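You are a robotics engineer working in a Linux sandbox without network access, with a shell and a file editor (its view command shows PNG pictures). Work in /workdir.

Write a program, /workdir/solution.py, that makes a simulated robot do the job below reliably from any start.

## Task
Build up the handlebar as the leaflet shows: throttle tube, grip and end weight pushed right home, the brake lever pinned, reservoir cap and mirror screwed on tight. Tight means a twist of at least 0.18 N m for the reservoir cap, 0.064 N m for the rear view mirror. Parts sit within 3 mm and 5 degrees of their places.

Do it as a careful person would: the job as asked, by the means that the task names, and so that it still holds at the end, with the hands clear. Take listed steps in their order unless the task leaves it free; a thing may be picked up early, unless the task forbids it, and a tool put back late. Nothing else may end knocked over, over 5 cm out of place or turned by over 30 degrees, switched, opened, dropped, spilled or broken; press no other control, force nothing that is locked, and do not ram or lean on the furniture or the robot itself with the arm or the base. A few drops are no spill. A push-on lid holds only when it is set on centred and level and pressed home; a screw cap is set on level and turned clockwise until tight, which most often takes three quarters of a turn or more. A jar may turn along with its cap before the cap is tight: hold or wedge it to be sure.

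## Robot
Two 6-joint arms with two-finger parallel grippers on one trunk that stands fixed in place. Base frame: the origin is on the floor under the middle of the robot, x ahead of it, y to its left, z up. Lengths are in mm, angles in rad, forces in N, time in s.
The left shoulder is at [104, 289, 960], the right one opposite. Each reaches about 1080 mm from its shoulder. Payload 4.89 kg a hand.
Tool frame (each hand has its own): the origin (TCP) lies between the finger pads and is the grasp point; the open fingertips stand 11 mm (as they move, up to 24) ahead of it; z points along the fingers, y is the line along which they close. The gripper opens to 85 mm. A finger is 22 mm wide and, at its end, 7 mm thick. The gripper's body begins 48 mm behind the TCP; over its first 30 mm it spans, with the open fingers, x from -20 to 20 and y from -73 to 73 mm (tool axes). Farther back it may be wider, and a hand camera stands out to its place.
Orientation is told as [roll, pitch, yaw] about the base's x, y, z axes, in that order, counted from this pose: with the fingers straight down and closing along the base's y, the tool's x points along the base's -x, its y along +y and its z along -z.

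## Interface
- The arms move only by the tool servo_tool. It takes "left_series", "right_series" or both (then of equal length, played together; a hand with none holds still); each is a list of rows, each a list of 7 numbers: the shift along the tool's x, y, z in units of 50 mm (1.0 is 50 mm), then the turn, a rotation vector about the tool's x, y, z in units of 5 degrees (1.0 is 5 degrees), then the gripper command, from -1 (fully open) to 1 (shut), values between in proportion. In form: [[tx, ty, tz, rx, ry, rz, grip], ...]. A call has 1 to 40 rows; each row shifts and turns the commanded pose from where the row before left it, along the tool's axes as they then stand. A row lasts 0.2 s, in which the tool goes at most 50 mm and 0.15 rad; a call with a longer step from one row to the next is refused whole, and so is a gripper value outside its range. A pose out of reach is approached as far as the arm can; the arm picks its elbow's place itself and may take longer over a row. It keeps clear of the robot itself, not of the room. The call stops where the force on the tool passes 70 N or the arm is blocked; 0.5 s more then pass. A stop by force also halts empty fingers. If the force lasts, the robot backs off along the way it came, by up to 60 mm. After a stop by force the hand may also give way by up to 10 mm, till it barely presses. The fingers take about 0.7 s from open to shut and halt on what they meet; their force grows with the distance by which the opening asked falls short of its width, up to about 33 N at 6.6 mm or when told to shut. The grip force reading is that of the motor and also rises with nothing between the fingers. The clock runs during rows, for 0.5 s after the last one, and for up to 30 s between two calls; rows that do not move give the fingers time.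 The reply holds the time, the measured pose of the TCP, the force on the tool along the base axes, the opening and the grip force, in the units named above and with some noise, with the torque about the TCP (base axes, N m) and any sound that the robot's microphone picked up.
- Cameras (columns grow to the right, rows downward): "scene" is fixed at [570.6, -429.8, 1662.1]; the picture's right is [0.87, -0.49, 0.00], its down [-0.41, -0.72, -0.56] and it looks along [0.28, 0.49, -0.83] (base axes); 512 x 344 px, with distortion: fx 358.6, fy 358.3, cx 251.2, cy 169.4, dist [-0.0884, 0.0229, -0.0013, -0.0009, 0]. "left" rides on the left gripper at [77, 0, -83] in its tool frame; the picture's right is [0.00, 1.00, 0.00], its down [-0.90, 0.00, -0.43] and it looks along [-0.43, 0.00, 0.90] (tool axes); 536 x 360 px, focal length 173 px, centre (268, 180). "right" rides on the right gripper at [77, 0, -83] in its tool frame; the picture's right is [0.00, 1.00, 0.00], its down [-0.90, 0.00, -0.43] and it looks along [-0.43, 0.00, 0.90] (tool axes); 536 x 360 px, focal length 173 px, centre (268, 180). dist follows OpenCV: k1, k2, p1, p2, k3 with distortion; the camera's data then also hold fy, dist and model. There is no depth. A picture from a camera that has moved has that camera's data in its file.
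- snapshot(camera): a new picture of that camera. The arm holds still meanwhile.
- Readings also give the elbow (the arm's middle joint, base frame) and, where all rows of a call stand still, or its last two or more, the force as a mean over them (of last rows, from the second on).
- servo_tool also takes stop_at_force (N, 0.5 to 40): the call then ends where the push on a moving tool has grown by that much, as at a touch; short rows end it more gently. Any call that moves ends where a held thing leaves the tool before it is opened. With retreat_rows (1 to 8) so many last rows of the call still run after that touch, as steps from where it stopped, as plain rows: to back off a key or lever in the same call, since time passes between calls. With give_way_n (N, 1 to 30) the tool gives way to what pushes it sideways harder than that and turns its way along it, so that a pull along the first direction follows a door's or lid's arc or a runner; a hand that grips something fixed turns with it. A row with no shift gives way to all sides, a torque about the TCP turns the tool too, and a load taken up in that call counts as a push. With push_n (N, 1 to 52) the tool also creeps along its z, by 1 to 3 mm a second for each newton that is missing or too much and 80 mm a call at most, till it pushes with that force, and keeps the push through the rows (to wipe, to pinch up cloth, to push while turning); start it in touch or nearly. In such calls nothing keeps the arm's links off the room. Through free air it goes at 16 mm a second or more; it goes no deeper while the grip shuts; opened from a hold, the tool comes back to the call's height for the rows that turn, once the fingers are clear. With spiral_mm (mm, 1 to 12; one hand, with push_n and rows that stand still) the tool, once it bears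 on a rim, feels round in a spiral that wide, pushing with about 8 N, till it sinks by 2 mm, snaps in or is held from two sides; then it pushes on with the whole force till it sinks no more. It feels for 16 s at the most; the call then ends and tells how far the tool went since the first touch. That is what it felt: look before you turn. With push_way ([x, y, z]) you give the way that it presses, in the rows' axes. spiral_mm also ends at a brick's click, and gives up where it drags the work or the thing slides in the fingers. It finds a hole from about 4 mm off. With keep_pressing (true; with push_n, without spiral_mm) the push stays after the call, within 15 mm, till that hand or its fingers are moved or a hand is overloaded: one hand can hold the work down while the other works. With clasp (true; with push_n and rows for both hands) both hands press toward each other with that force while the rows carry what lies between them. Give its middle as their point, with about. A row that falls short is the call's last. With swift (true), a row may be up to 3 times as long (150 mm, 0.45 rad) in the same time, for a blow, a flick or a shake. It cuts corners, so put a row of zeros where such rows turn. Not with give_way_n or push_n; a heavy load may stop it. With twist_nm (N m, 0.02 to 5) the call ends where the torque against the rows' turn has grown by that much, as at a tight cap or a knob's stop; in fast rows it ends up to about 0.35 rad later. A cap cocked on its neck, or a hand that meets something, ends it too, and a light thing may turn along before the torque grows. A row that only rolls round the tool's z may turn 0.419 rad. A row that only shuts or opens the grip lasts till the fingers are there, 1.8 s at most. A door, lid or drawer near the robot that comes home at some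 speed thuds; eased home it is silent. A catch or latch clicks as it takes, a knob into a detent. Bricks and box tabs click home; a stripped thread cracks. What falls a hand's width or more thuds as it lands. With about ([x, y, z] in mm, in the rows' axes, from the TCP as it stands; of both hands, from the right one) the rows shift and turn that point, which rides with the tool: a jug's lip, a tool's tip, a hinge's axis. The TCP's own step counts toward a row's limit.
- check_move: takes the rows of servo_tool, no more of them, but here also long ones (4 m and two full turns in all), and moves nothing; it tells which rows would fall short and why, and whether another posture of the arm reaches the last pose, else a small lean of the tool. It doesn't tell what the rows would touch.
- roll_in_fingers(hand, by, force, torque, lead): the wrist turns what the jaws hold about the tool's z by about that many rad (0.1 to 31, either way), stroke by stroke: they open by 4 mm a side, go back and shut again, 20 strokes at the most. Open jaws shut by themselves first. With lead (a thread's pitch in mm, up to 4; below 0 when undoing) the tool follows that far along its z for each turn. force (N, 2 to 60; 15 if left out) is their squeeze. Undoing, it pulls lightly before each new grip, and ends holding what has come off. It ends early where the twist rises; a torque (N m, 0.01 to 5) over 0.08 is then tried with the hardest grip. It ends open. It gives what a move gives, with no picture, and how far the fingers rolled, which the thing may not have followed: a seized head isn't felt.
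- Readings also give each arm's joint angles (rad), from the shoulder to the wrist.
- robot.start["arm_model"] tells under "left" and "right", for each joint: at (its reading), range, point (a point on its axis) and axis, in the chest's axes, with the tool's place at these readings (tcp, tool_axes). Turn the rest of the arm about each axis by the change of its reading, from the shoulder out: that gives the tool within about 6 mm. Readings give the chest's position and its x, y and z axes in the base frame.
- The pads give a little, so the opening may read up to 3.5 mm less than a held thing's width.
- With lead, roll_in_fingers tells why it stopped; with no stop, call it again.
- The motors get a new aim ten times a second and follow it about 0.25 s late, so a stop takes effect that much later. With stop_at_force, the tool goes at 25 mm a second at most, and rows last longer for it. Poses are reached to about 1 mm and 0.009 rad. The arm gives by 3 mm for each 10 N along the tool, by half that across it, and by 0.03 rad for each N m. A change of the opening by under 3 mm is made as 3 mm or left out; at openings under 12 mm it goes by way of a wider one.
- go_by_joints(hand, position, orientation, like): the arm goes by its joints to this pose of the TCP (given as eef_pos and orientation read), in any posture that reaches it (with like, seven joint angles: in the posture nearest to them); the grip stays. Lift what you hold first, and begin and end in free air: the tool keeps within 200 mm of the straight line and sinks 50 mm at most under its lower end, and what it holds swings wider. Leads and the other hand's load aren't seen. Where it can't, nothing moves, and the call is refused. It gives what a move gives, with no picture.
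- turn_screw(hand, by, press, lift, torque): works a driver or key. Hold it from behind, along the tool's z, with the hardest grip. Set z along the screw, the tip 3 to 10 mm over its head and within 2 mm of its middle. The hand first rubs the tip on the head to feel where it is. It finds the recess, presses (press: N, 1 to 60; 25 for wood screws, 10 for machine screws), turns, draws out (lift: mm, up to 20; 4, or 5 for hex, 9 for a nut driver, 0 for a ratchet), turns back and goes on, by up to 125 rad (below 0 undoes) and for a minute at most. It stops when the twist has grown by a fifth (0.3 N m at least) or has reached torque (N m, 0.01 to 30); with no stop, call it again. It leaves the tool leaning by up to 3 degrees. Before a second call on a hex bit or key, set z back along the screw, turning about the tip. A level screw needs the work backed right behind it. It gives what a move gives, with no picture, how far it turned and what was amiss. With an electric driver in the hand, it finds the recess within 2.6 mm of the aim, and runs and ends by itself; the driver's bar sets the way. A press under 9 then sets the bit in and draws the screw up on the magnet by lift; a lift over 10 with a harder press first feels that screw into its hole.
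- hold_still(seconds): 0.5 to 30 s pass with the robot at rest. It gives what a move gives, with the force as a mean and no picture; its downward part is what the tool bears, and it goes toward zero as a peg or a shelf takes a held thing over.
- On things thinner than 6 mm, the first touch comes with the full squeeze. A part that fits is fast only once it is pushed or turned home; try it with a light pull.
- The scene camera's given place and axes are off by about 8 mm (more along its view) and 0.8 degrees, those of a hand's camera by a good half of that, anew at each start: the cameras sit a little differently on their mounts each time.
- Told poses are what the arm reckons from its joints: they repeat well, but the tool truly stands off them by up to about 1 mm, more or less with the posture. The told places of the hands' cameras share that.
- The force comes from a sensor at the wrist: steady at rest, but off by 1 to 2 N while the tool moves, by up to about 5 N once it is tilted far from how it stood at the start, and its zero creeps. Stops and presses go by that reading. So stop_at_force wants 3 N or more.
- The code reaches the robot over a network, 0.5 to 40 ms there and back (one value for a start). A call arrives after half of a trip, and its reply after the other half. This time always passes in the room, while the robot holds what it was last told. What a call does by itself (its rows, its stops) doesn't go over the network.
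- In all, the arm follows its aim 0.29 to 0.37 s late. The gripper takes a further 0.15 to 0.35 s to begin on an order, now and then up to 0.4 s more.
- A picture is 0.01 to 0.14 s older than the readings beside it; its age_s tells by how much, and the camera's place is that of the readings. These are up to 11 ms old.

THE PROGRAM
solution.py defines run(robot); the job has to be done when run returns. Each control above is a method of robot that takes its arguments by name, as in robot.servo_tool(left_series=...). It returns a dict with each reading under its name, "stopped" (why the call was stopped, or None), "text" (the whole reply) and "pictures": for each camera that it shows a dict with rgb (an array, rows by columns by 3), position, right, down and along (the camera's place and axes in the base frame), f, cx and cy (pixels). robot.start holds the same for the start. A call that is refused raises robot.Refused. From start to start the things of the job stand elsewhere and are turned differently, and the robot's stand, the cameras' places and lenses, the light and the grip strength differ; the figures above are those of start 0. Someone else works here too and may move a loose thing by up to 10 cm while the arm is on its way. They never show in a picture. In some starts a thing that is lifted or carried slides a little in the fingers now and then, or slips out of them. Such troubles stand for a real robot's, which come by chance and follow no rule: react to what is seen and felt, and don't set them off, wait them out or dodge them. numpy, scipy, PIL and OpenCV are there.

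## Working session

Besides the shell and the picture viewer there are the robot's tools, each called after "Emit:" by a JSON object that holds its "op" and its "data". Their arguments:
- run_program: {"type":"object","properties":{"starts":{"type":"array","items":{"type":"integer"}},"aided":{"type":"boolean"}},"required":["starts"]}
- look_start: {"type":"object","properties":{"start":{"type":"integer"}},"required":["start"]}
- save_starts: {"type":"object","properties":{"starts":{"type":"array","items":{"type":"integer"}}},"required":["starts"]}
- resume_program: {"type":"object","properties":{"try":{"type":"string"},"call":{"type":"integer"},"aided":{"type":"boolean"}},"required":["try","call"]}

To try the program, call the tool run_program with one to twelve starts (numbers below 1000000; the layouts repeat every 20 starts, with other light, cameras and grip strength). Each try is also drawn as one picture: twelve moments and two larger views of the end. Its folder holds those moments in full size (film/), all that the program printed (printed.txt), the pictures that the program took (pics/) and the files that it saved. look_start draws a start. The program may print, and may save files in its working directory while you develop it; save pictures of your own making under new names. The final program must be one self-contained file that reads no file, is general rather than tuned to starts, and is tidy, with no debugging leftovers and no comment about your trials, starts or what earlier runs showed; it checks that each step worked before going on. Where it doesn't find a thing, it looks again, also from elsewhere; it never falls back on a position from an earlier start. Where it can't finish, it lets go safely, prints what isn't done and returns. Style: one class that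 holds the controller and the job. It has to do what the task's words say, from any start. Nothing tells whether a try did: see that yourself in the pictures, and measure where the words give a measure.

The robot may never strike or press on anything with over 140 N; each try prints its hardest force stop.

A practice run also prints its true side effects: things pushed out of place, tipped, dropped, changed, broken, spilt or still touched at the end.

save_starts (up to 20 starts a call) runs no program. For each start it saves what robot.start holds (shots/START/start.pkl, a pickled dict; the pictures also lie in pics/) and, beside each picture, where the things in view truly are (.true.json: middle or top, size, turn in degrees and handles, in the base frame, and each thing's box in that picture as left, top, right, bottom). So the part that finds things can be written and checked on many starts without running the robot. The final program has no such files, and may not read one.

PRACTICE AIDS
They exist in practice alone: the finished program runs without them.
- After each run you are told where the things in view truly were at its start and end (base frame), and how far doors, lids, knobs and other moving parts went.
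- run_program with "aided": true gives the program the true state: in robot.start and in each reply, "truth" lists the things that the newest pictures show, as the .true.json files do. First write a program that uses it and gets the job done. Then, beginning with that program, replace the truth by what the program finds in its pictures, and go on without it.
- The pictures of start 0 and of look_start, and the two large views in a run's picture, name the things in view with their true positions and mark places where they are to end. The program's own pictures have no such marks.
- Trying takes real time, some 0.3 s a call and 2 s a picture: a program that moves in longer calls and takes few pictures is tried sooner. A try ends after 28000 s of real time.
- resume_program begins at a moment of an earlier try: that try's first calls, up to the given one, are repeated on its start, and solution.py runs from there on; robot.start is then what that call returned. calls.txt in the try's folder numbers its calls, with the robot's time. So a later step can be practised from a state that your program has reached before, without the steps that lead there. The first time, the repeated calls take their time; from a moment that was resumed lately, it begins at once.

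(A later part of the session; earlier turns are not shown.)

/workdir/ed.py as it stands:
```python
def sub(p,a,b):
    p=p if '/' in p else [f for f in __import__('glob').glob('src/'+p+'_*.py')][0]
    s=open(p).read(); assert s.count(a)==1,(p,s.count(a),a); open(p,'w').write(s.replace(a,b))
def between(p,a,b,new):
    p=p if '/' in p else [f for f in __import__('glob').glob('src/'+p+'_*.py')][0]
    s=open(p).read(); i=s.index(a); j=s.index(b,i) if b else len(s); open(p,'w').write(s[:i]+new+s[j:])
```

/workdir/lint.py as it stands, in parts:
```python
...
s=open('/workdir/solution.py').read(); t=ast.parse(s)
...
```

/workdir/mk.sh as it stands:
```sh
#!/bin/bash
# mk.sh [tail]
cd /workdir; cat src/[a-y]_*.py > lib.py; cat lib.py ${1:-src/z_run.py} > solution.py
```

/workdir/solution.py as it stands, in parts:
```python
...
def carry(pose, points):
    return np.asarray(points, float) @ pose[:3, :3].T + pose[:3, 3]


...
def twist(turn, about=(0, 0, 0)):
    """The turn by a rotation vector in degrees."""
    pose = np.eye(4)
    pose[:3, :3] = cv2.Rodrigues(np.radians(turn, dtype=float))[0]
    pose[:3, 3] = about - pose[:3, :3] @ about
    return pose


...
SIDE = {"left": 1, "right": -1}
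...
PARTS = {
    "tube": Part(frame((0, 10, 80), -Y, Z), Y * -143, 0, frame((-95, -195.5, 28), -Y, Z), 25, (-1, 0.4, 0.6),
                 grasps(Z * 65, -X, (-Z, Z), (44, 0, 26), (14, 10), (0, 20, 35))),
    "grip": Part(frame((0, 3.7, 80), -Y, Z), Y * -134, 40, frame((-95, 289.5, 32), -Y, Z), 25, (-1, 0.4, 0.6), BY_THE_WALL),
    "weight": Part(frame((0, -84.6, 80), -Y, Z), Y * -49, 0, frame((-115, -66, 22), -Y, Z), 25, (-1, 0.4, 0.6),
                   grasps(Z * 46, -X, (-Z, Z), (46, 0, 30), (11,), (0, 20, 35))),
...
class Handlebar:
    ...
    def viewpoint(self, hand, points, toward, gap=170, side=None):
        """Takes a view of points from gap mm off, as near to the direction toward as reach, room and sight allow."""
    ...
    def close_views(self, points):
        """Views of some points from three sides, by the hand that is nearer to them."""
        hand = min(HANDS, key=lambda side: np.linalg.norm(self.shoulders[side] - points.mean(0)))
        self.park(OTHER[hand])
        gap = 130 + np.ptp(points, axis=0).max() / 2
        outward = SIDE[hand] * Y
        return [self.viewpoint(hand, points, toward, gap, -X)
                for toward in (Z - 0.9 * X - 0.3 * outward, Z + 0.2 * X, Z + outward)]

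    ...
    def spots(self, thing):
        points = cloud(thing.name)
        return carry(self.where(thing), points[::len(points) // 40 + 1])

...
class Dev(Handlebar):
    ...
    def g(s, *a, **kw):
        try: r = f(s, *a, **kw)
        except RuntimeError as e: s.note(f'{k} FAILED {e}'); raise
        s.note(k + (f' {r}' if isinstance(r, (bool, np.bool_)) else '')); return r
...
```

View /workdir/runs/075_start137/film.png

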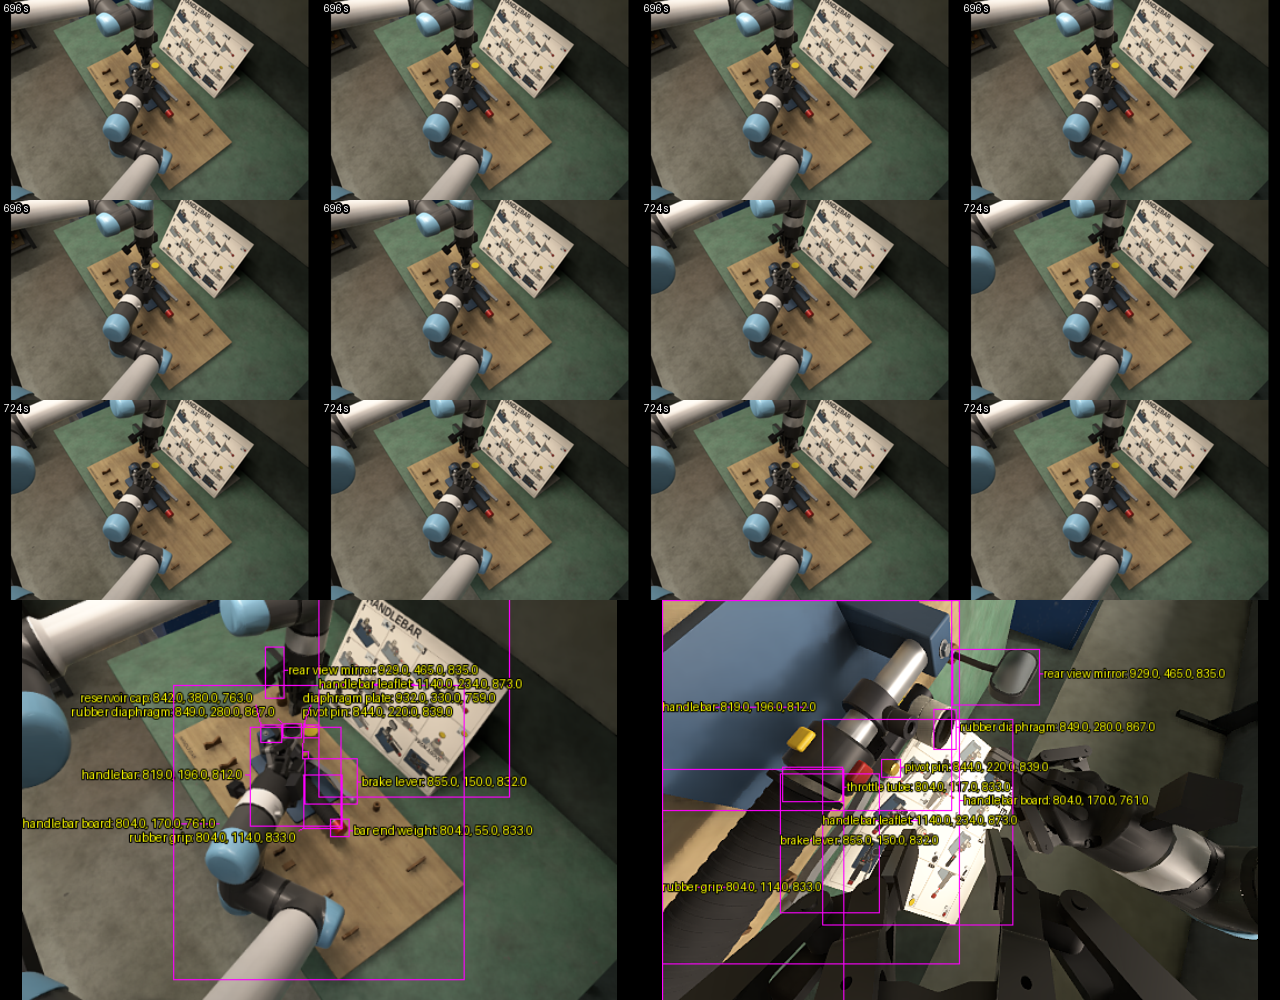

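```bash
cd /workdir; sed -n 1036,1094p solution.py; grep -n "def overview" -A16 solution.py; cat runs/073_start139/printed.txt; grep -n "close_views" src/*.py dev/*.py
```

```text
    def survey(self):
        """Finds the board with the jig, and then the leaflet and the parts."""
        views = next(filter(None, map(self.find_jig, range(len(LOOKOUTS)))), None)
        if views is None:
            raise RuntimeError("the board with the jig was not found")
        self.settle(self.find_leaflet(views), views, 10, 0)
        for name in ("grip", "tube", "weight", "lever", "mirror", "cap", "diaphragm", "plate", "pin"):
            self.scan(name, views)

    def find_jig(self, round_):
        """Finds the board, the jig and how the cameras truly sit. Gives views of them, or None if they do not fit."""
        high, near = self.overview(round_), []
        for mount in self.mounts.values():
            mount.pose = CAMERA
        pose = self.find_board(high)
        self.things.update({name: placed(name, pose) for name in ("board", "bench", "holders", "jig")})
        board, jig = self.things["board"], self.things["jig"]
        mounts = [(self.mounts[hand], (5, 5, 5, 0.5, 0.5, 0.5)) for hand in HANDS]
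        self.fit(high, [(board, (30, 30, 30, 0.3, 0.3, 5)), *mounts], (16, 10, 6, 3))
        jig.pose = board.pose
        for hand in HANDS:
            outward = SIDE[hand] * Y
            spot = carry(board.pose, [[-70, 0, 40]]) + 130 * outward
            for toward, side in ((Z, outward), (Z + 0.7 * outward, outward), (Z - 0.8 * X, -X),
                                 (Z - 0.5 * outward, -outward), (Z, -outward)):
                with suppress(RuntimeError):
                    near.append(self.viewpoint(hand, spot, toward, 290, side))
            self.park(hand)
        self.fit(high + near, [(board, (10, 10, 10, 0.1, 0.1, 2)), *mounts], (10, 5, 3))
        jig.pose = board.pose
        self.fit(high + near, [(board, STEADY), (jig, (10, 10, 1, 0.1, 0.1, 3)), *mounts], (5, 3, 2, 2))
        self.things["bench"].pose = self.things["holders"].pose = board.pose
        return high + near[::2] if min(self.score(board), self.score(jig)) >= FOUND else None

    def overview(self, round_):
        """Views from high over the bench, from other places in each round."""
        views = []
        for hand in HANDS:
            self.park(OTHER[hand])
            for x, y, lean in LOOKOUTS[round_ % len(LOOKOUTS)]:
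                self.go(hand, shift(x, SIDE[hand] * y, 1130 - 40 * (round_ > 0)) @ twist(Y * -lean) @ DOWN)
                views.append(self.snap(hand))
        self.park(HANDS[-1])
        return views

    def scan(self, name, views, vain=()):
        """Seeks a part all over the bench, but for spots that were looked at in vain; from afar a weak likeness will do."""
        self.things.pop(name, None)
        board, holder = self.things["board"].pose, PARTS[name].holder
        guesses = self.search(name, views, board[:3, 3], (300, 760), 4 if name == "pin" else 5, vain)
        if len(vain) > 1:
            guesses += self.tumble(name, views, board[:3, 3], (300, 760), 5)
        if holder is not None and not vain:
            guesses.append(placed(name, board @ holder))
        if self.origin is not None and len(vain) < 2:
            guesses += self.on_jig(name, self.home(name)[:3, 3])
        return self.settle(guesses, views, 5, FAINT)

1071:    def overview(self, round_):
1072-        """Views from high over the bench, from other places in each round."""
1073-        views = []
1074-        for hand in HANDS:
1075-            self.park(OTHER[hand])
1076-            for x, y, lean in LOOKOUTS[round_ % len(LOOKOUTS)]:
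1077-                self.go(hand, shift(x, SIDE[hand] * y, 1130 - 40 * (round_ > 0)) @ twist(Y * -lean) @ DOWN)
1078-                views.append(self.snap(hand))
1079-        self.park(HANDS[-1])
1080-        return views
1081-
1082-    def scan(self, name, views, vain=()):
1083-        """Seeks a part all over the bench, but for spots that were looked at in vain; from afar a weak likeness will do."""
1084-        self.things.pop(name, None)
1085-        board, holder = self.things["board"].pose, PARTS[name].holder
1086-        guesses = self.search(name, views, board[:3, 3], (300, 760), 4 if name == "pin" else 5, vain)
1087-        if len(vain) > 1:
src/g_job.py:62:    def close_views(self, points):
src/g_job.py:79:            views = self.close_views(self.spots(known))
```

```bash
cd /workdir; cat > /tmp/e.py <<'P'
from ed import *
sub('g', '''    def close_views(self, points):
        """Views of some points from three sides, by the hand that is nearer to them."""''', '''    def close_views(self, points, turn):
        """Views of some points from three sides, moved round them by turn, by the hand that is nearer to them."""''')
sub('g', '''return [self.viewpoint(hand, points, toward, gap, -X)
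''', '''return [self.viewpoint(hand, points, carry(twist(Z * SIDE[hand] * turn), toward), gap, -X)
''')
sub('g', '''            views = self.close_views(self.spots(known))
''', '''            views = self.close_views(self.spots(known), 50 * sum(np.linalg.norm(middle - spot) < 30 for spot in vain))
''')
P
python3 /tmp/e.py; ./mk.sh; python3 lint.py; diff final_v2.py solution.py; grep -n "^def carry" -A4 solution.py; grep -n "^def twist" -A8 solution.py; python3 -c "
import solution as s, numpy as np
for t in (0, 50*sum(np.linalg.norm(np.zeros(3)-p)<30 for p in [np.ones(3)])): print(s.carry(s.twist(s.Z*s.SIDE['left']*t), s.Z-0.9*s.X-0.3*s.Y))
"; grep -n "open(\|pickle\|truth\|imwrite" solution.py
```

```text
unused ['__init__']
undefined set()
self? set()
blank runs [] tight defs []
1095,1096c1095,1096
<     def close_views(self, points):
<         """Views of some points from three sides, by the hand that is nearer to them."""
---
>     def close_views(self, points, turn):
>         """Views of some points from three sides, moved round them by turn, by the hand that is nearer to them."""
1101c1101
<         return [self.viewpoint(hand, points, toward, gap, -X)
---
>         return [self.viewpoint(hand, points, carry(twist(Z * SIDE[hand] * turn), toward), gap, -X)
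1112c1112
<             views = self.close_views(self.spots(known))
---
>             views = self.close_views(self.spots(known), 50 * sum(np.linalg.norm(middle - spot) < 30 for spot in vain))
1238c1238
<         thing = self.load(hand)
---
>         thing, grasp, tool = self.load(hand), self.grasp[hand], self.tool(hand)
1241,1242c1241,1242
<         if self.grasp[hand]:
<             self.set_fingers(hand, self.grasp[hand].opening)
---
>         if grasp:
>             self.set_fingers(hand, grasp.opening)
1244a1245,1258
>         if thing and grasp.opening < grasp.squeeze:
>             self.strip(hand, thing, tool)
> 
>     def strip(self, hand, thing, tool):
>         """A part that was held from inside may cling to the fingertips: it is set back, and they are rocked out of it."""
>         for lean in (10, -10, 18, -18):
>             clinging = placed(thing.name, inverse(tool) @ thing.pose, HELD, hand)
>             self.fit([self.snap(hand)], [(clinging, HELD)], (5, 3, 2))
>             if self.score(clinging) < FOUND:
>                 return
>             self.slide(hand, tool, 4, stop_at_force=6)
>             self.slide(hand, shift(Z * 2) @ self.tool(hand) @ twist(Y * lean, Z * fingertip(0)), 4)
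>             self.back_off(hand)
>         raise RuntimeError(f"the {thing.name} clings to the fingers")
45:def carry(pose, points):
46-    return np.asarray(points, float) @ pose[:3, :3].T + pose[:3, 3]
47-
48-
49-def angle(a, b):
58:def twist(turn, about=(0, 0, 0)):
59-    """The turn by a rotation vector in degrees."""
60-    pose = np.eye(4)
61-    pose[:3, :3] = cv2.Rodrigues(np.radians(turn, dtype=float))[0]
62-    pose[:3, 3] = about - pose[:3, :3] @ about
63-    return pose
64-
65-
66-def swing(old, new):
[-0.9 -0.3  1. ]
[-0.34869552 -0.88227628  1.        ]
```

```bash
cd /workdir; python3 -c "
import solution as s
print({n for d in ({k:p.grasps for k,p in s.PARTS.items()}, s.MAKESHIFT, s.PASSING, s.PUSHING) for n,gs in d.items() for g in gs if g.opening<g.squeeze})"; cp solution.py final_v3.py; md5sum solution.py
```

```text
{'diaphragm'}
28be5bafd1035b372b2d99ef0874df1f  solution.py
```

Emit:
{"op": "run_program", "data": {"starts": [150,151,152,153,154,155,156,157,158,159,160,161]}}

```text
start 150: the program ran to its end; ended at 1113 s after 473 calls; force stops 0; side effects: none; picture: runs/076_start150/film.png
truly, at the start (base frame, mm): throttle tube middle [709.0, -288.0, 782.0], turned -35.0 degrees; rubber grip middle [709.0, 200.0, 786.0], turned -120.0 degrees; bar end weight middle [689.0, -126.0, 776.0], turned -92.0 degrees; brake lever middle [911.0, -265.0, 770.0], turned -90.0 degrees; pivot pin middle [1009.0, -123.0, 746.0], turned 82.0 degrees; rubber diaphragm middle [886.0, 373.0, 746.0], turned 59.0 degrees; diaphragm plate middle [879.0, 256.0, 759.0], turned -79.0 degrees; reservoir cap middle [843.0, 186.0, 763.0], turned -77.0 degrees; rear view mirror middle [929.0, 265.0, 835.0], turned -90.0 degrees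; handlebar board middle [804.0, -30.0, 761.0], turned -90.0 degrees; handlebar middle [819.0, -4.0, 812.0], turned -90.0 degrees
truly, at the end (base frame, mm): rubber grip middle [804.0, -86.0, 833.0], turned 109.0 degrees; bar end weight middle [803.0, -145.0, 833.0], turned 90.0 degrees; brake lever middle [854.0, -50.0, 832.0], turned -91.0 degrees; pivot pin middle [843.0, 19.0, 839.0], turned -7.0 degrees; reservoir cap middle [848.0, 80.0, 871.0], turned -109.0 degrees; rear view mirror middle [804.0, 49.0, 937.0], turned -90.0 degrees

start 151: the program ran to its end; ended at 1140 s after 466 calls; force stops 0; side effects: none; picture: runs/076_start151/film.png
truly, at the start (base frame, mm): throttle tube middle [709.0, -388.0, 782.0], turned -39.0 degrees; rubber grip middle [709.0, 100.0, 786.0], turned -119.0 degrees; bar end weight middle [689.0, -226.0, 776.0], turned -93.0 degrees; brake lever middle [911.0, -365.0, 770.0], turned -90.0 degrees; pivot pin middle [907.0, -216.0, 760.0], turned -132.0 degrees; rubber diaphragm middle [773.0, 103.0, 760.0], turned -104.0 degrees; diaphragm plate middle [805.0, 224.0, 759.0], turned 171.0 degrees; reservoir cap middle [877.0, 102.0, 763.0], turned 96.0 degrees; rear view mirror middle [929.0, 165.0, 835.0], turned -90.0 degrees; handlebar board middle [804.0, -130.0, 761.0], turned -90.0 degrees
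truly, at the end (base frame, mm): rubber grip middle [804.0, -186.0, 833.0], turned 100.0 degrees; bar end weight middle [804.0, -245.0, 833.0], turned 90.0 degrees; brake lever middle [855.0, -150.0, 832.0], turned -90.0 degrees; pivot pin middle [844.0, -80.0, 839.0], turned -171.0 degrees; reservoir cap middle [849.0, -20.0, 871.0], turned 82.0 degrees; rear view mirror middle [805.0, -51.0, 937.0], turned -90.0 degrees

start 152: the program ran to its end; ended at 1262 s after 536 calls; force stops 0; side effects: none; picture: runs/076_start152/film.png
truly, at the start (base frame, mm): throttle tube middle [709.0, -288.0, 782.0], turned -33.0 degrees; rubber grip middle [709.0, 200.0, 786.0], turned -122.0 degrees; bar end weight middle [689.0, -126.0, 776.0], turned -92.0 degrees; brake lever middle [911.0, -265.0, 770.0], turned -90.0 degrees; pivot pin middle [950.0, -163.0, 760.0], turned -166.0 degrees; rubber diaphragm middle [785.0, 346.0, 748.0], turned 13.0 degrees; diaphragm plate middle [886.0, 343.0, 748.0], turned 7.0 degrees; reservoir cap middle [869.0, 195.0, 763.0], turned -90.0 degrees; rear view mirror middle [929.0, 265.0, 835.0], turned -90.0 degrees; handlebar board middle [804.0, -30.0, 761.0], turned -90.0 degrees; handlebar middle [819.0, -4.0, 812.0], turned -90.0 degrees
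truly, at the end (base frame, mm): rubber grip middle [803.0, -86.0, 833.0], turned 131.0 degrees; bar end weight middle [803.0, -145.0, 833.0], turned 90.0 degrees; brake lever middle [853.0, -50.0, 832.0], turned -91.0 degrees; pivot pin middle [843.0, 20.0, 839.0], turned 88.0 degrees; reservoir cap middle [847.0, 80.0, 871.0], turned -130.0 degrees; rear view mirror middle [803.0, 49.0, 937.0], turned -90.0 degrees
Trying anew: the right hand did not get where it was sent (stopped in row 14 (right hand): the held thing left the tool; the commanded pose is now the measured one).

start 153: the program ran to its end; ended at 1266 s after 538 calls; force stops 0; side effects: none; picture: runs/076_start153/film.png
truly, at the start (base frame, mm): throttle tube middle [709.0, -288.0, 782.0], turned -39.0 degrees; rubber grip middle [709.0, 200.0, 786.0], turned -119.0 degrees; bar end weight middle [689.0, -126.0, 776.0], turned -93.0 degrees; brake lever middle [911.0, -265.0, 770.0], turned -90.0 degrees; pivot pin middle [967.0, -87.0, 760.0], turned 180.0 degrees; rubber diaphragm middle [950.0, 130.0, 760.0], turned 30.0 degrees; diaphragm plate middle [744.0, 322.0, 759.0], turned 129.0 degrees; reservoir cap middle [869.0, 195.0, 763.0], turned -90.0 degrees; rear view mirror middle [929.0, 265.0, 835.0], turned -90.0 degrees; handlebar board middle [804.0, -30.0, 761.0], turned -90.0 degrees; handlebar middle [819.0, -4.0, 812.0], turned -90.0 degrees
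truly, at the end (base frame, mm): rubber grip middle [803.0, -85.0, 833.0], turned 179.0 degrees; bar end weight middle [803.0, -144.0, 833.0], turned 90.0 degrees; brake lever middle [854.0, -50.0, 832.0], turned -91.0 degrees; pivot pin middle [843.0, 21.0, 839.0], turned -70.0 degrees; reservoir cap middle [847.0, 81.0, 871.0], turned -126.0 degrees; rear view mirror middle [803.0, 50.0, 937.0], turned -90.0 degrees
Trying anew: the pin is not in the right hand.

start 154: the program ran to its end; ended at 1092 s after 463 calls; force stops 0; side effects: none; picture: runs/076_start154/film.png
truly, at the start (base frame, mm): throttle tube middle [709.0, -288.0, 782.0], turned -33.0 degrees; rubber grip middle [709.0, 200.0, 786.0], turned -121.0 degrees; bar end weight middle [689.0, -126.0, 776.0], turned -92.0 degrees; brake lever middle [911.0, -265.0, 770.0], turned -90.0 degrees; pivot pin middle [950.0, -63.0, 760.0], turned 12.0 degrees; rubber diaphragm middle [867.0, 338.0, 755.0], turned -45.0 degrees; diaphragm plate middle [780.0, 216.0, 759.0], turned -144.0 degrees; reservoir cap middle [869.0, 195.0, 763.0], turned -90.0 degrees; rear view mirror middle [929.0, 265.0, 835.0], turned -90.0 degrees; handlebar middle [819.0, -4.0, 812.0], turned -90.0 degrees
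truly, at the end (base frame, mm): rubber grip middle [803.0, -85.0, 833.0], turned 178.0 degrees; bar end weight middle [803.0, -144.0, 833.0], turned 90.0 degrees; brake lever middle [854.0, -50.0, 832.0], turned -91.0 degrees; pivot pin middle [843.0, 21.0, 839.0], turned 156.0 degrees; reservoir cap middle [847.0, 80.0, 871.0], turned -87.0 degrees; rear view mirror middle [803.0, 49.0, 937.0], turned -90.0 degrees

start 155: the program ran to its end; ended at 1218 s after 553 calls; force stops 0; side effects: none; picture: runs/076_start155/film.png
truly, at the start (base frame, mm): throttle tube middle [709.0, -288.0, 782.0], turned -39.0 degrees; rubber grip middle [709.0, 200.0, 786.0], turned -120.0 degrees; bar end weight middle [689.0, -126.0, 776.0], turned -93.0 degrees; brake lever middle [911.0, -265.0, 770.0], turned -90.0 degrees; pivot pin middle [964.0, -163.0, 760.0], turned -32.0 degrees; rubber diaphragm middle [795.0, 246.0, 760.0], turned -82.0 degrees; diaphragm plate middle [724.0, 327.0, 759.0], turned 160.0 degrees; reservoir cap middle [869.0, 195.0, 763.0], turned -90.0 degrees; rear view mirror middle [929.0, 265.0, 835.0], turned -90.0 degrees; handlebar board middle [804.0, -30.0, 761.0], turned -90.0 degrees; handlebar middle [819.0, -4.0, 812.0], turned -90.0 degrees
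truly, at the end (base frame, mm): rubber grip middle [804.0, -85.0, 833.0], turned 179.0 degrees; bar end weight middle [804.0, -144.0, 833.0], turned 90.0 degrees; brake lever middle [854.0, -50.0, 832.0], turned -91.0 degrees; pivot pin middle [844.0, 21.0, 839.0], turned -137.0 degrees; reservoir cap middle [848.0, 81.0, 871.0], turned -127.0 degrees; rear view mirror middle [804.0, 49.0, 937.0], turned -90.0 degrees
Trying anew: the diaphragm is not in the left hand.
Trying anew: the left hand did not get where it was sent (stopped in row 7 (left hand): the held thing left the tool; the commanded pose is now the measured one).

start 156: the program ran to its end; ended at 1116 s after 472 calls; force stops 0; side effects: none; picture: runs/076_start156/film.png
truly, at the start (base frame, mm): throttle tube middle [709.0, -338.0, 782.0], turned -33.0 degrees; rubber grip middle [709.0, 150.0, 786.0], turned -122.0 degrees; bar end weight middle [689.0, -176.0, 776.0], turned -92.0 degrees; brake lever middle [911.0, -315.0, 770.0], turned -90.0 degrees; pivot pin middle [913.0, -107.0, 760.0], turned 40.0 degrees; rubber diaphragm middle [694.0, 274.0, 760.0], turned 112.0 degrees; diaphragm plate middle [774.0, 293.0, 748.0], turned -168.0 degrees; reservoir cap middle [869.0, 145.0, 763.0], turned -90.0 degrees; rear view mirror middle [929.0, 215.0, 835.0], turned -90.0 degrees
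truly, at the end (base frame, mm): rubber grip middle [802.0, -135.0, 833.0], turned 1.0 degrees; bar end weight middle [802.0, -194.0, 833.0], turned 90.0 degrees; brake lever middle [853.0, -99.0, 832.0], turned -90.0 degrees; pivot pin middle [842.0, -29.0, 839.0], turned 100.0 degrees; reservoir cap middle [846.0, 31.0, 871.0], turned -117.0 degrees; rear view mirror middle [802.0, 0.0, 937.0], turned -85.0 degrees

start 157: the program ran to its end; ended at 1130 s after 479 calls; force stops 0; side effects: none; picture: runs/076_start157/film.png
truly, at the start (base frame, mm): throttle tube middle [709.0, -88.0, 782.0], turned -39.0 degrees; rubber grip middle [709.0, 400.0, 786.0], turned -119.0 degrees; bar end weight middle [689.0, 74.0, 776.0], turned -93.0 degrees; brake lever middle [911.0, -65.0, 770.0], turned -90.0 degrees; pivot pin middle [962.0, 12.0, 760.0], turned 13.0 degrees; rubber diaphragm middle [858.0, 494.0, 760.0], turned -73.0 degrees; diaphragm plate middle [932.0, 330.0, 759.0], turned 178.0 degrees; reservoir cap middle [842.0, 380.0, 763.0], turned 90.0 degrees; rear view mirror middle [929.0, 465.0, 835.0], turned -90.0 degrees
truly, at the end (base frame, mm): rubber grip middle [803.0, 115.0, 833.0], turned 49.0 degrees; bar end weight middle [803.0, 56.0, 833.0], turned 90.0 degrees; brake lever middle [853.0, 150.0, 832.0], turned -91.0 degrees; pivot pin middle [843.0, 220.0, 839.0], turned 122.0 degrees; reservoir cap middle [847.0, 280.0, 871.0], turned 30.0 degrees; rear view mirror middle [803.0, 249.0, 937.0], turned -89.0 degrees

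start 158: the program ran to its end; ended at 1770 s after 776 calls; force stops 0; side effects: none; picture: runs/076_start158/film.png
truly, at the start (base frame, mm): throttle tube middle [709.0, -388.0, 782.0], turned -33.0 degrees; rubber grip middle [709.0, 100.0, 786.0], turned -121.0 degrees; bar end weight middle [689.0, -226.0, 776.0], turned -92.0 degrees; brake lever middle [911.0, -365.0, 770.0], turned -90.0 degrees; pivot pin middle [913.0, -178.0, 760.0], turned -59.0 degrees; rubber diaphragm middle [945.0, 71.0, 760.0], turned 172.0 degrees; diaphragm plate middle [631.0, 152.0, 753.0], turned -163.0 degrees; reservoir cap middle [869.0, 95.0, 763.0], turned -90.0 degrees; rear view mirror middle [929.0, 165.0, 835.0], turned -90.0 degrees; handlebar board middle [804.0, -130.0, 761.0], turned -90.0 degrees; handlebar middle [819.0, -104.0, 812.0], turned -90.0 degrees
truly, at the end (base frame, mm): rubber grip middle [804.0, -186.0, 833.0], turned 180.0 degrees; bar end weight middle [804.0, -245.0, 833.0], turned 90.0 degrees; brake lever middle [854.0, -151.0, 832.0], turned -91.0 degrees; pivot pin middle [844.0, -80.0, 839.0], turned -149.0 degrees; reservoir cap middle [848.0, -20.0, 871.0], turned -118.0 degrees; rear view mirror middle [804.0, -51.0, 937.0], turned -90.0 degrees
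Trying anew: the mirror is no longer where it was seen.
Trying anew: the fingers met something before the mirror.
Trying anew: the left hand has no clear way.
Trying anew: the left hand has no clear way.
Trying anew: the right hand has no clear way.
Trying anew: the right hand has no clear way.
Trying anew: the right hand has no clear way.
Trying anew: the left hand has no clear way.

start 159: the program ran to its end; ended at 1263 s after 555 calls; force stops 0; side effects: none; picture: runs/076_start159/film.png
truly, at the start (base frame, mm): throttle tube middle [709.0, -388.0, 782.0], turned -40.0 degrees; rubber grip middle [709.0, 100.0, 786.0], turned -120.0 degrees; bar end weight middle [689.0, -226.0, 776.0], turned -93.0 degrees; brake lever middle [911.0, -365.0, 770.0], turned -90.0 degrees; pivot pin middle [921.0, -174.0, 760.0], turned -30.0 degrees; rubber diaphragm middle [644.0, 53.0, 760.0], turned -52.0 degrees; diaphragm plate middle [865.0, 219.0, 759.0], turned -20.0 degrees; reservoir cap middle [872.0, 114.0, 763.0], turned 12.0 degrees; rear view mirror middle [929.0, 165.0, 835.0], turned -90.0 degrees
truly, at the end (base frame, mm): rubber grip middle [802.0, -185.0, 833.0], turned 125.0 degrees; bar end weight middle [802.0, -244.0, 833.0], turned 90.0 degrees; brake lever middle [853.0, -149.0, 832.0], turned -90.0 degrees; pivot pin middle [843.0, -79.0, 839.0], turned 33.0 degrees; reservoir cap middle [847.0, -19.0, 871.0], turned -8.0 degrees; rear view mirror middle [803.0, -50.0, 937.0], turned -91.0 degrees
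Trying anew: the pin is not in the right hand.

start 160: the program ran to its end; ended at 1129 s after 493 calls; force stops 0; side effects: none; picture: runs/076_start160/film.png
truly, at the start (base frame, mm): throttle tube middle [709.0, -188.0, 782.0], turned -39.0 degrees; rubber grip middle [709.0, 300.0, 786.0], turned -119.0 degrees; bar end weight middle [689.0, -26.0, 776.0], turned -93.0 degrees; brake lever middle [911.0, -165.0, 770.0], turned -90.0 degrees; rubber diaphragm middle [915.0, 468.0, 746.0], turned -140.0 degrees; diaphragm plate middle [793.0, 416.0, 759.0], turned -26.0 degrees; reservoir cap middle [835.0, 324.0, 763.0], turned -99.0 degrees; rear view mirror middle [929.0, 365.0, 835.0], turned -90.0 degrees; handlebar middle [819.0, 96.0, 812.0], turned -90.0 degrees
truly, at the end (base frame, mm): rubber grip middle [804.0, 14.0, 833.0], turned 180.0 degrees; bar end weight middle [804.0, -45.0, 833.0], turned 87.0 degrees; brake lever middle [854.0, 50.0, 832.0], turned -91.0 degrees; pivot pin middle [843.0, 119.0, 839.0], turned 46.0 degrees; reservoir cap middle [848.0, 180.0, 871.0], turned -124.0 degrees; rear view mirror middle [804.0, 149.0, 937.0], turned -90.0 degrees

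start 161: the program ran to its end; ended at 1141 s after 503 calls; force stops 0; side effects: none; picture: runs/076_start161/film.png
truly, at the start (base frame, mm): throttle tube middle [709.0, -338.0, 782.0], turned -33.0 degrees; rubber grip middle [709.0, 150.0, 786.0], turned -122.0 degrees; bar end weight middle [689.0, -176.0, 776.0], turned -92.0 degrees; brake lever middle [911.0, -315.0, 770.0], turned -90.0 degrees; pivot pin middle [904.0, -121.0, 760.0], turned -121.0 degrees; rubber diaphragm middle [731.0, 290.0, 754.0], turned 31.0 degrees; diaphragm plate middle [645.0, 178.0, 759.0], turned -144.0 degrees; reservoir cap middle [869.0, 145.0, 763.0], turned -90.0 degrees; rear view mirror middle [929.0, 215.0, 835.0], turned -90.0 degrees; handlebar middle [819.0, -54.0, 812.0], turned -90.0 degrees
truly, at the end (base frame, mm): rubber grip middle [802.0, -135.0, 833.0], turned 105.0 degrees; bar end weight middle [802.0, -194.0, 833.0], turned 90.0 degrees; brake lever middle [853.0, -100.0, 832.0], turned -91.0 degrees; pivot pin middle [842.0, -30.0, 839.0], turned -176.0 degrees; reservoir cap middle [846.0, 30.0, 871.0], turned -115.0 degrees; rear view mirror middle [802.0, -1.0, 937.0], turned -91.0 degrees
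```

```bash
cd /workdir; tail -32 runs/076_start156/calls.txt | tr '\n' ';'; echo; echo; tail -32 runs/076_start154/calls.txt | tr '\n' ';'; echo; echo; tail -32 runs/073_start140/calls.txt | tr '\n' ';'; echo; cat t54.py; python3 t54.py 076 3; ls runs/076_start156 runs/076_start156/film
```

```text
441 1000.3 s servo_tool;442 1003.4 s servo_tool;443 1005.3 s servo_tool;444 1014.0 s servo_tool;445 1022.7 s servo_tool;446 1025.5 s servo_tool;447 1027.2 s servo_tool;448 1029.1 s servo_tool;449 1034.6 s servo_tool;450 1037.7 s servo_tool;451 1039.6 s servo_tool;452 1049.3 s servo_tool;453 1058.0 s servo_tool;454 1060.8 s servo_tool;455 1063.8 s servo_tool;456 1065.8 s servo_tool;457 1071.3 s servo_tool;458 1074.6 s servo_tool;459 1076.7 s servo_tool;460 1086.4 s servo_tool;461 1093.7 s servo_tool;462 1096.4 s servo_tool;463 1097.9 s servo_tool;464 1099.8 s servo_tool;465 1104.4 s servo_tool;466 1104.4 s snapshot;467 1106.7 s servo_tool;468 1106.7 s snapshot;469 1109.0 s servo_tool;470 1109.0 s snapshot;471 1114.4 s servo_tool;472 1115.6 s servo_tool;

432 979.7 s servo_tool;433 985.2 s servo_tool;434 988.2 s servo_tool;435 989.9 s servo_tool;436 998.6 s servo_tool;437 1007.3 s servo_tool;438 1010.0 s servo_tool;439 1012.1 s servo_tool;440 1014.0 s servo_tool;441 1019.5 s servo_tool;442 1022.5 s servo_tool;443 1024.4 s servo_tool;444 1033.1 s servo_tool;445 1042.8 s servo_tool;446 1045.5 s servo_tool;447 1048.2 s servo_tool;448 1050.1 s servo_tool;449 1055.6 s servo_tool;450 1058.6 s servo_tool;451 1060.5 s servo_tool;452 1069.2 s servo_tool;453 1073.7 s servo_tool;454 1075.4 s servo_tool;455 1076.9 s servo_tool;456 1078.8 s servo_tool;457 1082.4 s servo_tool;458 1082.4 s snapshot;459 1084.9 s servo_tool;460 1084.9 s snapshot;461 1086.9 s servo_tool;462 1086.9 s snapshot;463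 1091.9 s servo_tool;

455 1041.0 s servo_tool;456 1046.4 s servo_tool;457 1049.4 s servo_tool;458 1051.2 s servo_tool;459 1059.9 s servo_tool;460 1068.6 s servo_tool;461 1071.3 s servo_tool;462 1072.9 s servo_tool;463 1074.8 s servo_tool;464 1080.3 s servo_tool;465 1083.2 s servo_tool;466 1085.1 s servo_tool;467 1093.7 s servo_tool;468 1102.4 s servo_tool;469 1105.1 s servo_tool;470 1107.0 s servo_tool;471 1108.8 s servo_tool;472 1114.3 s servo_tool;473 1117.3 s servo_tool;474 1118.9 s servo_tool;475 1127.6 s servo_tool;476 1132.7 s servo_tool;477 1134.4 s servo_tool;478 1136.1 s servo_tool;479 1138.0 s servo_tool;480 1141.6 s servo_tool;481 1141.6 s snapshot;482 1144.8 s servo_tool;483 1144.8 s snapshot;484 1148.1 s servo_tool;485 1148.1 s snapshot;486 1153.0 s servo_tool;
import sys,glob,json,cv2,numpy as np
run=sys.argv[1]; back=int(sys.argv[2]); ims=[]
for d in sorted(glob.glob(f'runs/{run}_start*')):
    f=sorted(glob.glob(d+'/pics/*.png'))[-back]; im=cv2.imread(f); im=(255*(im/255)**.7).astype(np.uint8)
    im=im[20:340,68:468].copy(); cv2.putText(im,d.split('start')[1],(4,18),0,.6,(0,255,255),2); ims.append(im)
while len(ims)%4: ims.append(ims[0]*0)
cv2.imwrite('v/a.png',np.vstack([np.hstack(ims[i:i+4]) for i in range(0,len(ims),4)]))
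runs/076_start156:
calls.txt
film
film.png
pics
printed.txt
solution.py

runs/076_start156/film:
00_0s.png
01_40s.png
02_88s.png
03_139s.png
04_176s.png
05_246s.png
06_312s.png
07_457s.png
08_566s.png
09_819s.png
10_966s.png
11_1116s.png
```

View /workdir/v/a.png

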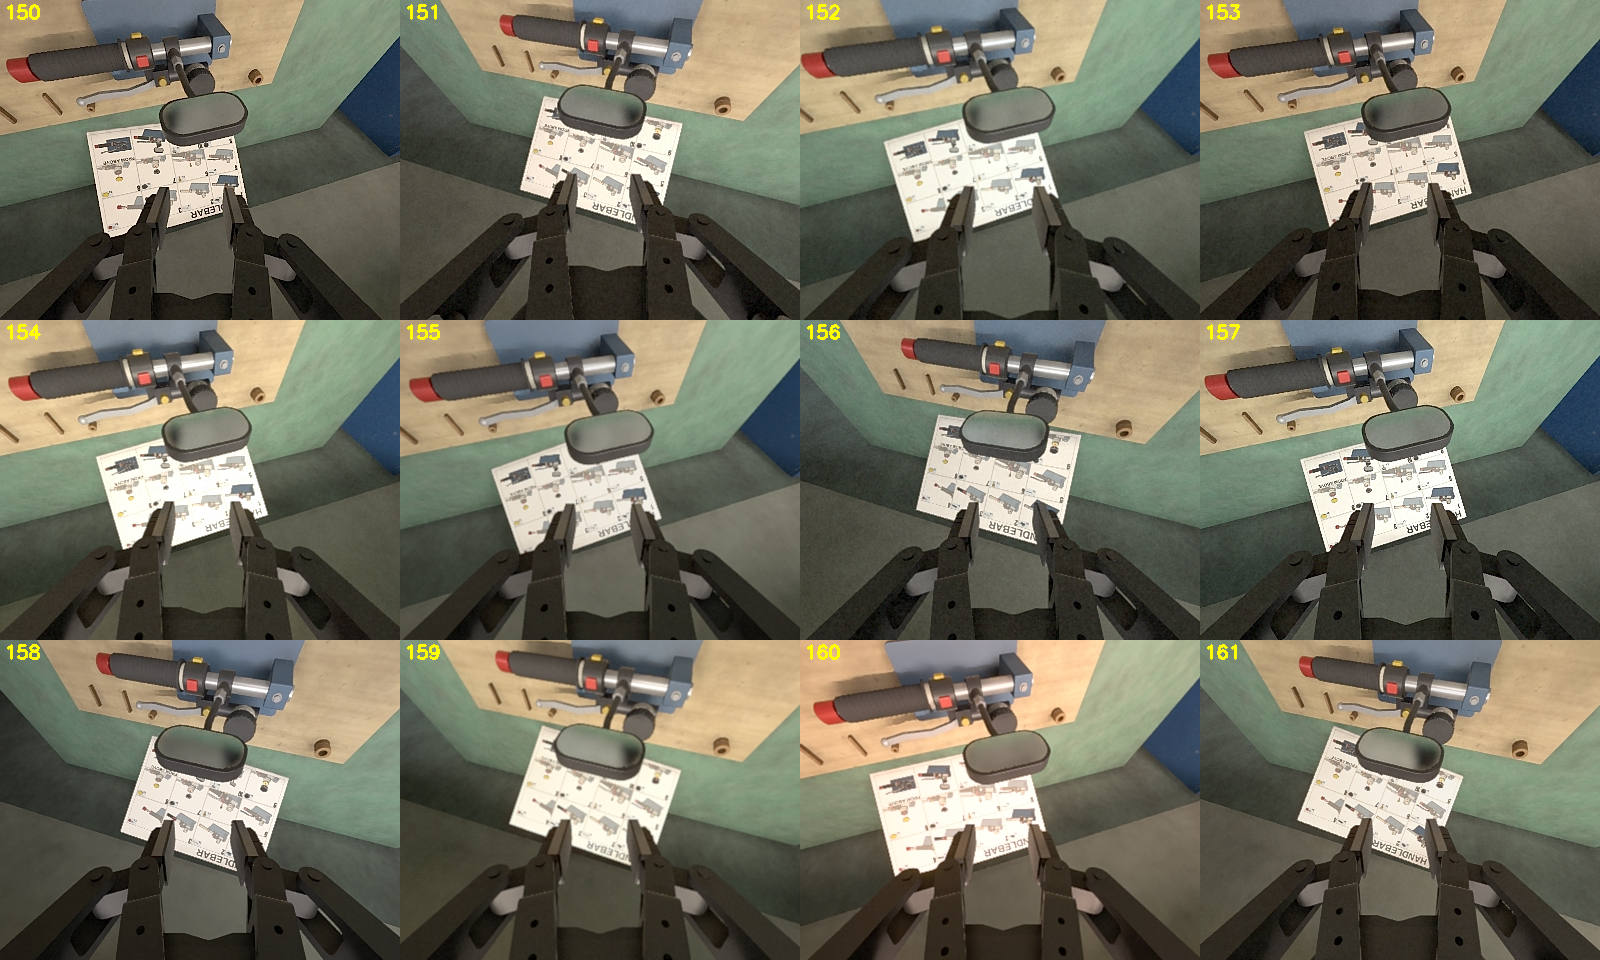

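```bash
cd /workdir; cat l.sh; ls -d runs/072_* | head -3; tail -22 $(ls -d runs/072_* | head -1)/log.txt | cut -c1-260; grep -n "twist\|moment" dev/tail.py | head; grep -n "def seated" -A16 solution.py; grep -n "def follow" -A34 solution.py; grep -n "def close_on" -A14 solution.py
```

```text
#!/bin/bash
# l.sh run grep [cut] : short log
cd /workdir; grep -v '^  \|scan True\|confirm at\|^Traceback' runs/$1/log.txt | grep -E "${2:-.}" | grep -v 'let_go\| free \|move_over at' | sed -E 's/ +/ /g; s/\[ /[/g; s/\. / /g; s/\.\]/]/g; s/ \]/]/g; s/^\[[0-9]+ (v[0-9]+) [0-9]+s\]/\1/; s/; the commanded pose.*//; s/check_hold/hold/' | cut -c1-${3:-130}
runs/072_start104
runs/072_start112
runs/072_start113
[453 v154 970s] mirror confirm at [125.3 294.4  81.3] tilt 0 s.51/145,.45/119,.53/115,.73/111,.68/139 ERR [ 0.8 -1.8  1. ] tilt 0
[455 v155 971s] mirror confirm at [125.3 294.4  81.3] tilt 0 s.51/145,.44/118,.53/114,.71/111,.70/139,.72/135 ERR [ 0.8 -1.8  1. ] tilt 0
[456 v155 973s] mirror take at [125.2 294.4  81.3] tilt 0 s.51/145,.44/118,.53/114,.71/111,.70/139,.72/135 l w16.1 F[0.2 0.8 0.7]
[458 v156 975s] mirror check_hold at [125.2 294.1 120. ] tilt 0 s.72/96 l w16.1 F[-0.1  0.1 -2. ] ERR [-0.3 -2.  -0.3] tilt 0
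[465 v159 991s] mirror check_hold off [-0.6 -1.  23.3] 0.2 s.72/75,.31/202,.39/149 l w16.1 F[-0.3  0.1 -1.2] ERR [-0.  -1.7 -1.6] tilt 0
[466 v159 994s] mirror line_up off [-0. -0. 24.] 0.2 s.72/75,.31/202,.39/149 l w16.1 F[-0.3  0.1 -1. ]
[467 v159 997s] mirror push True off [-0.2  0.2  1.8] 0.2 s.72/75,.31/202,.39/149 l w16.1 F[-0.4  0.3 -1.3]
[467 v159 997s] mirror feed True off [-0.2  0.2  1.8] 0.2 s.72/75,.31/202,.39/149 l w16.1 F[-0.4  0.3 -1.3]
   F [-0.4  0.3 -1.3] [-0.05, -0.07, 0.0]
[469 v159 1000s] mirror let_go off [-0.2  0.2  1.8] 0.2 s.72/75,.31/202,.39/149
[476 v162 1012s] mirror locate off [-1.1  0.5  4.4] 0.7 s.75/122,.74/54,.77/76 ERR [-0.2 -2.1  0.5] tilt 0
[479 v163 1020s] mirror confirm off [-1.3  0.4  4.7] 0.6 s.74/123,.72/54,.74/76,.67/102 ERR [-0.5 -2.2  0.8] tilt 0
[481 v164 1023s] mirror confirm off [-1.   0.5  4.8] 0.4 s.74/122,.69/55,.65/74,.67/106,.63/125 ERR [-0.4 -2.2  0.9] tilt 0
[483 v165 1024s] mirror confirm off [-0.6  0.7  4.9] 0.2 s.73/123,.65/55,.57/74,.65/106,.68/125,.64/113 ERR [-0.3 -2.1  0.9] tilt 0
[484 v165 1026s] mirror take off [-0.5  0.6  4.9] 0.3 s.73/123,.65/55,.57/74,.65/106,.68/125,.64/113 l w16.1 F[-0.5  0.9  0.8]
   F [ 0.2 -0.5  1.3] [0.02, 0.01, 0.3]
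[535 v165 1239s] mirror let_go off [-0.6  0.2  4.9] 0.2 s.73/123,.65/55,.57/74,.65/106,.68/125,.64/113
[535 v165 1239s] mirror screw_mirror off [-0.6  0.2  4.9] 0.2 s.73/123,.65/55,.57/74,.65/106,.68/125,.64/113
[541 v168 1248s] mirror locate off [-1.2  0.5  0.8] 0.7 s.74/115,.71/49,.77/69 ERR [-0.6 -1.5 -0.2] tilt 0
== mirror cpu 19
[541 v168 1248s] mirror free off [0. 0. 0.] 0.0 s.74/115,.71/49,.77/69 ERR [-0.3 -2.3 -1. ] tilt 0
[542 v168 1253s] mirror free off [0. 0. 0.] 0.0 s.74/115,.71/49,.77/69
41:        if s.cur == 'mirror': log('   F', s.force(hand), np.array(s.reply[hand + '_moment']).round(2).tolist())
1162:    def seated(self, name):
1163-        off, askew = self.offset(name)
1164-        return abs(off[2]) < 1.8 and np.hypot(*off[:2]) < (2 if name == "lever" else 3.5) and askew < 4.5
1165-
1166-    # ---- Taking and leaving parts
1167-
1168-    def confirm(self, thing, hand, views):
1169-        """Takes a new view, refines a resting part's pose with it and tells whether the part is still there."""
1170-        views.append(self.snap(hand))
1171-        self.fit(views, [(thing, thing.slack), *((view, DRIFT) for view in views if view.camera != hand)], (4, 2, 2))
1172-        return thing.counts[-1] <= 8 or thing.scores[-1] >= 0.35 * self.score(thing)
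1173-
1174-    def close_on(self, name, hand, grasp):
1175-        self.grasp[hand] = grasp
1176-        self.set_fingers(hand, grasp.squeeze)
1177-        if abs(self.width(hand) - grasp.width) > 3.5:
1178-            raise RuntimeError(f"the fingers closed to {self.width(hand)} mm on the {name}")
484:    def follow(self, hand, poses, **options):
485-        """Sends the tool through these poses, one a row, and tells why it stopped short, if it did."""
486-        grip = float(np.clip(1 - 2 * self.opening[hand] / 85, -1, 1))
487-        steps = [inverse(old) @ new for old, new in zip([self.tool(hand), *poses], poses)]
488-        rows = [[*map(float, step[:3, 3] / 50), *map(float, turn_of(step) / 5), grip] for step in steps]
489-        for first in range(0, len(rows), 40):
490-            if self.call(self.robot.servo_tool, **{hand + "_series": rows[first:first + 40]}, **options):
491-                break
492-        return self.reply["stopped"]
493-
494-    def set_fingers(self, hand, opening):
495-        """Waits till the fingers are at an opening or press on something; if they stall nearly shut, they get a run-up."""
496-        for order in (opening, opening, opening or 12, opening, opening):
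497-            self.opening[hand] = order
498-            self.follow(hand, [self.tool(hand)] * 2)
499-            there = opening > 0 and abs(self.width(hand) - opening) < 1.5
500-            if order == opening and (there or self.reply[hand + "_finger_force"] > 1):
501-                return
502-
503-    def slide(self, hand, goal, step=10, **options):
504-        """Moves straight to a pose and tells whether something stopped the tool on the way."""
505-        poses = self.line(hand, self.tool(hand), goal, step)
506-        return bool(self.follow(hand, poses + poses[-1:], **options))
507-
508-    # ---- Reach and clearance
509-
510-    def posture(self, hand, tool):
511-        """For a tool pose: the reach to spare (below 0 if there is none), the wrist's roll and the arm's joints."""
512-        shoulder, offset, axis = self.shoulders[hand], -SIDE[hand] * ARM_OFFSET, tool[:3, 2]
513-        wrist = tool[:3, 3] - WRIST * axis
514-        x, y, _ = wrist - shoulder
515-        heading = np.arctan2(y, x) - np.arcsin(offset / max(np.hypot(x, y), ARM_OFFSET))
516-        aside = np.array([-np.sin(heading), np.cos(heading), 0])
517-        bend = np.cross(axis, aside)
518-        knuckle = wrist - KNUCKLE * unit(bend)
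1174:    def close_on(self, name, hand, grasp):
1175-        self.grasp[hand] = grasp
1176-        self.set_fingers(hand, grasp.squeeze)
1177-        if abs(self.width(hand) - grasp.width) > 3.5:
1178-            raise RuntimeError(f"the fingers closed to {self.width(hand)} mm on the {name}")
1179-
1180-    def take(self, name, plan, views, lower=0):
1181-        """Goes to a part, checks that it is still there, and closes the fingers on it, lower by so much if there is room."""
1182-        thing, hand, grasp = self.things[name], plan.hand, plan.grasp
1183-        self.uses[hand, id(grasp)] += 1
1184-        if not self.grasp[OTHER[hand]]:
1185-            self.park(OTHER[hand])
1186-        self.set_fingers(hand, grasp.opening)
1187-        self.go(hand, self.backed(hand, plan.tool))
1188-        tool, thing.pose = plan.tool, plan.tool @ inverse(grasp.pose)
```

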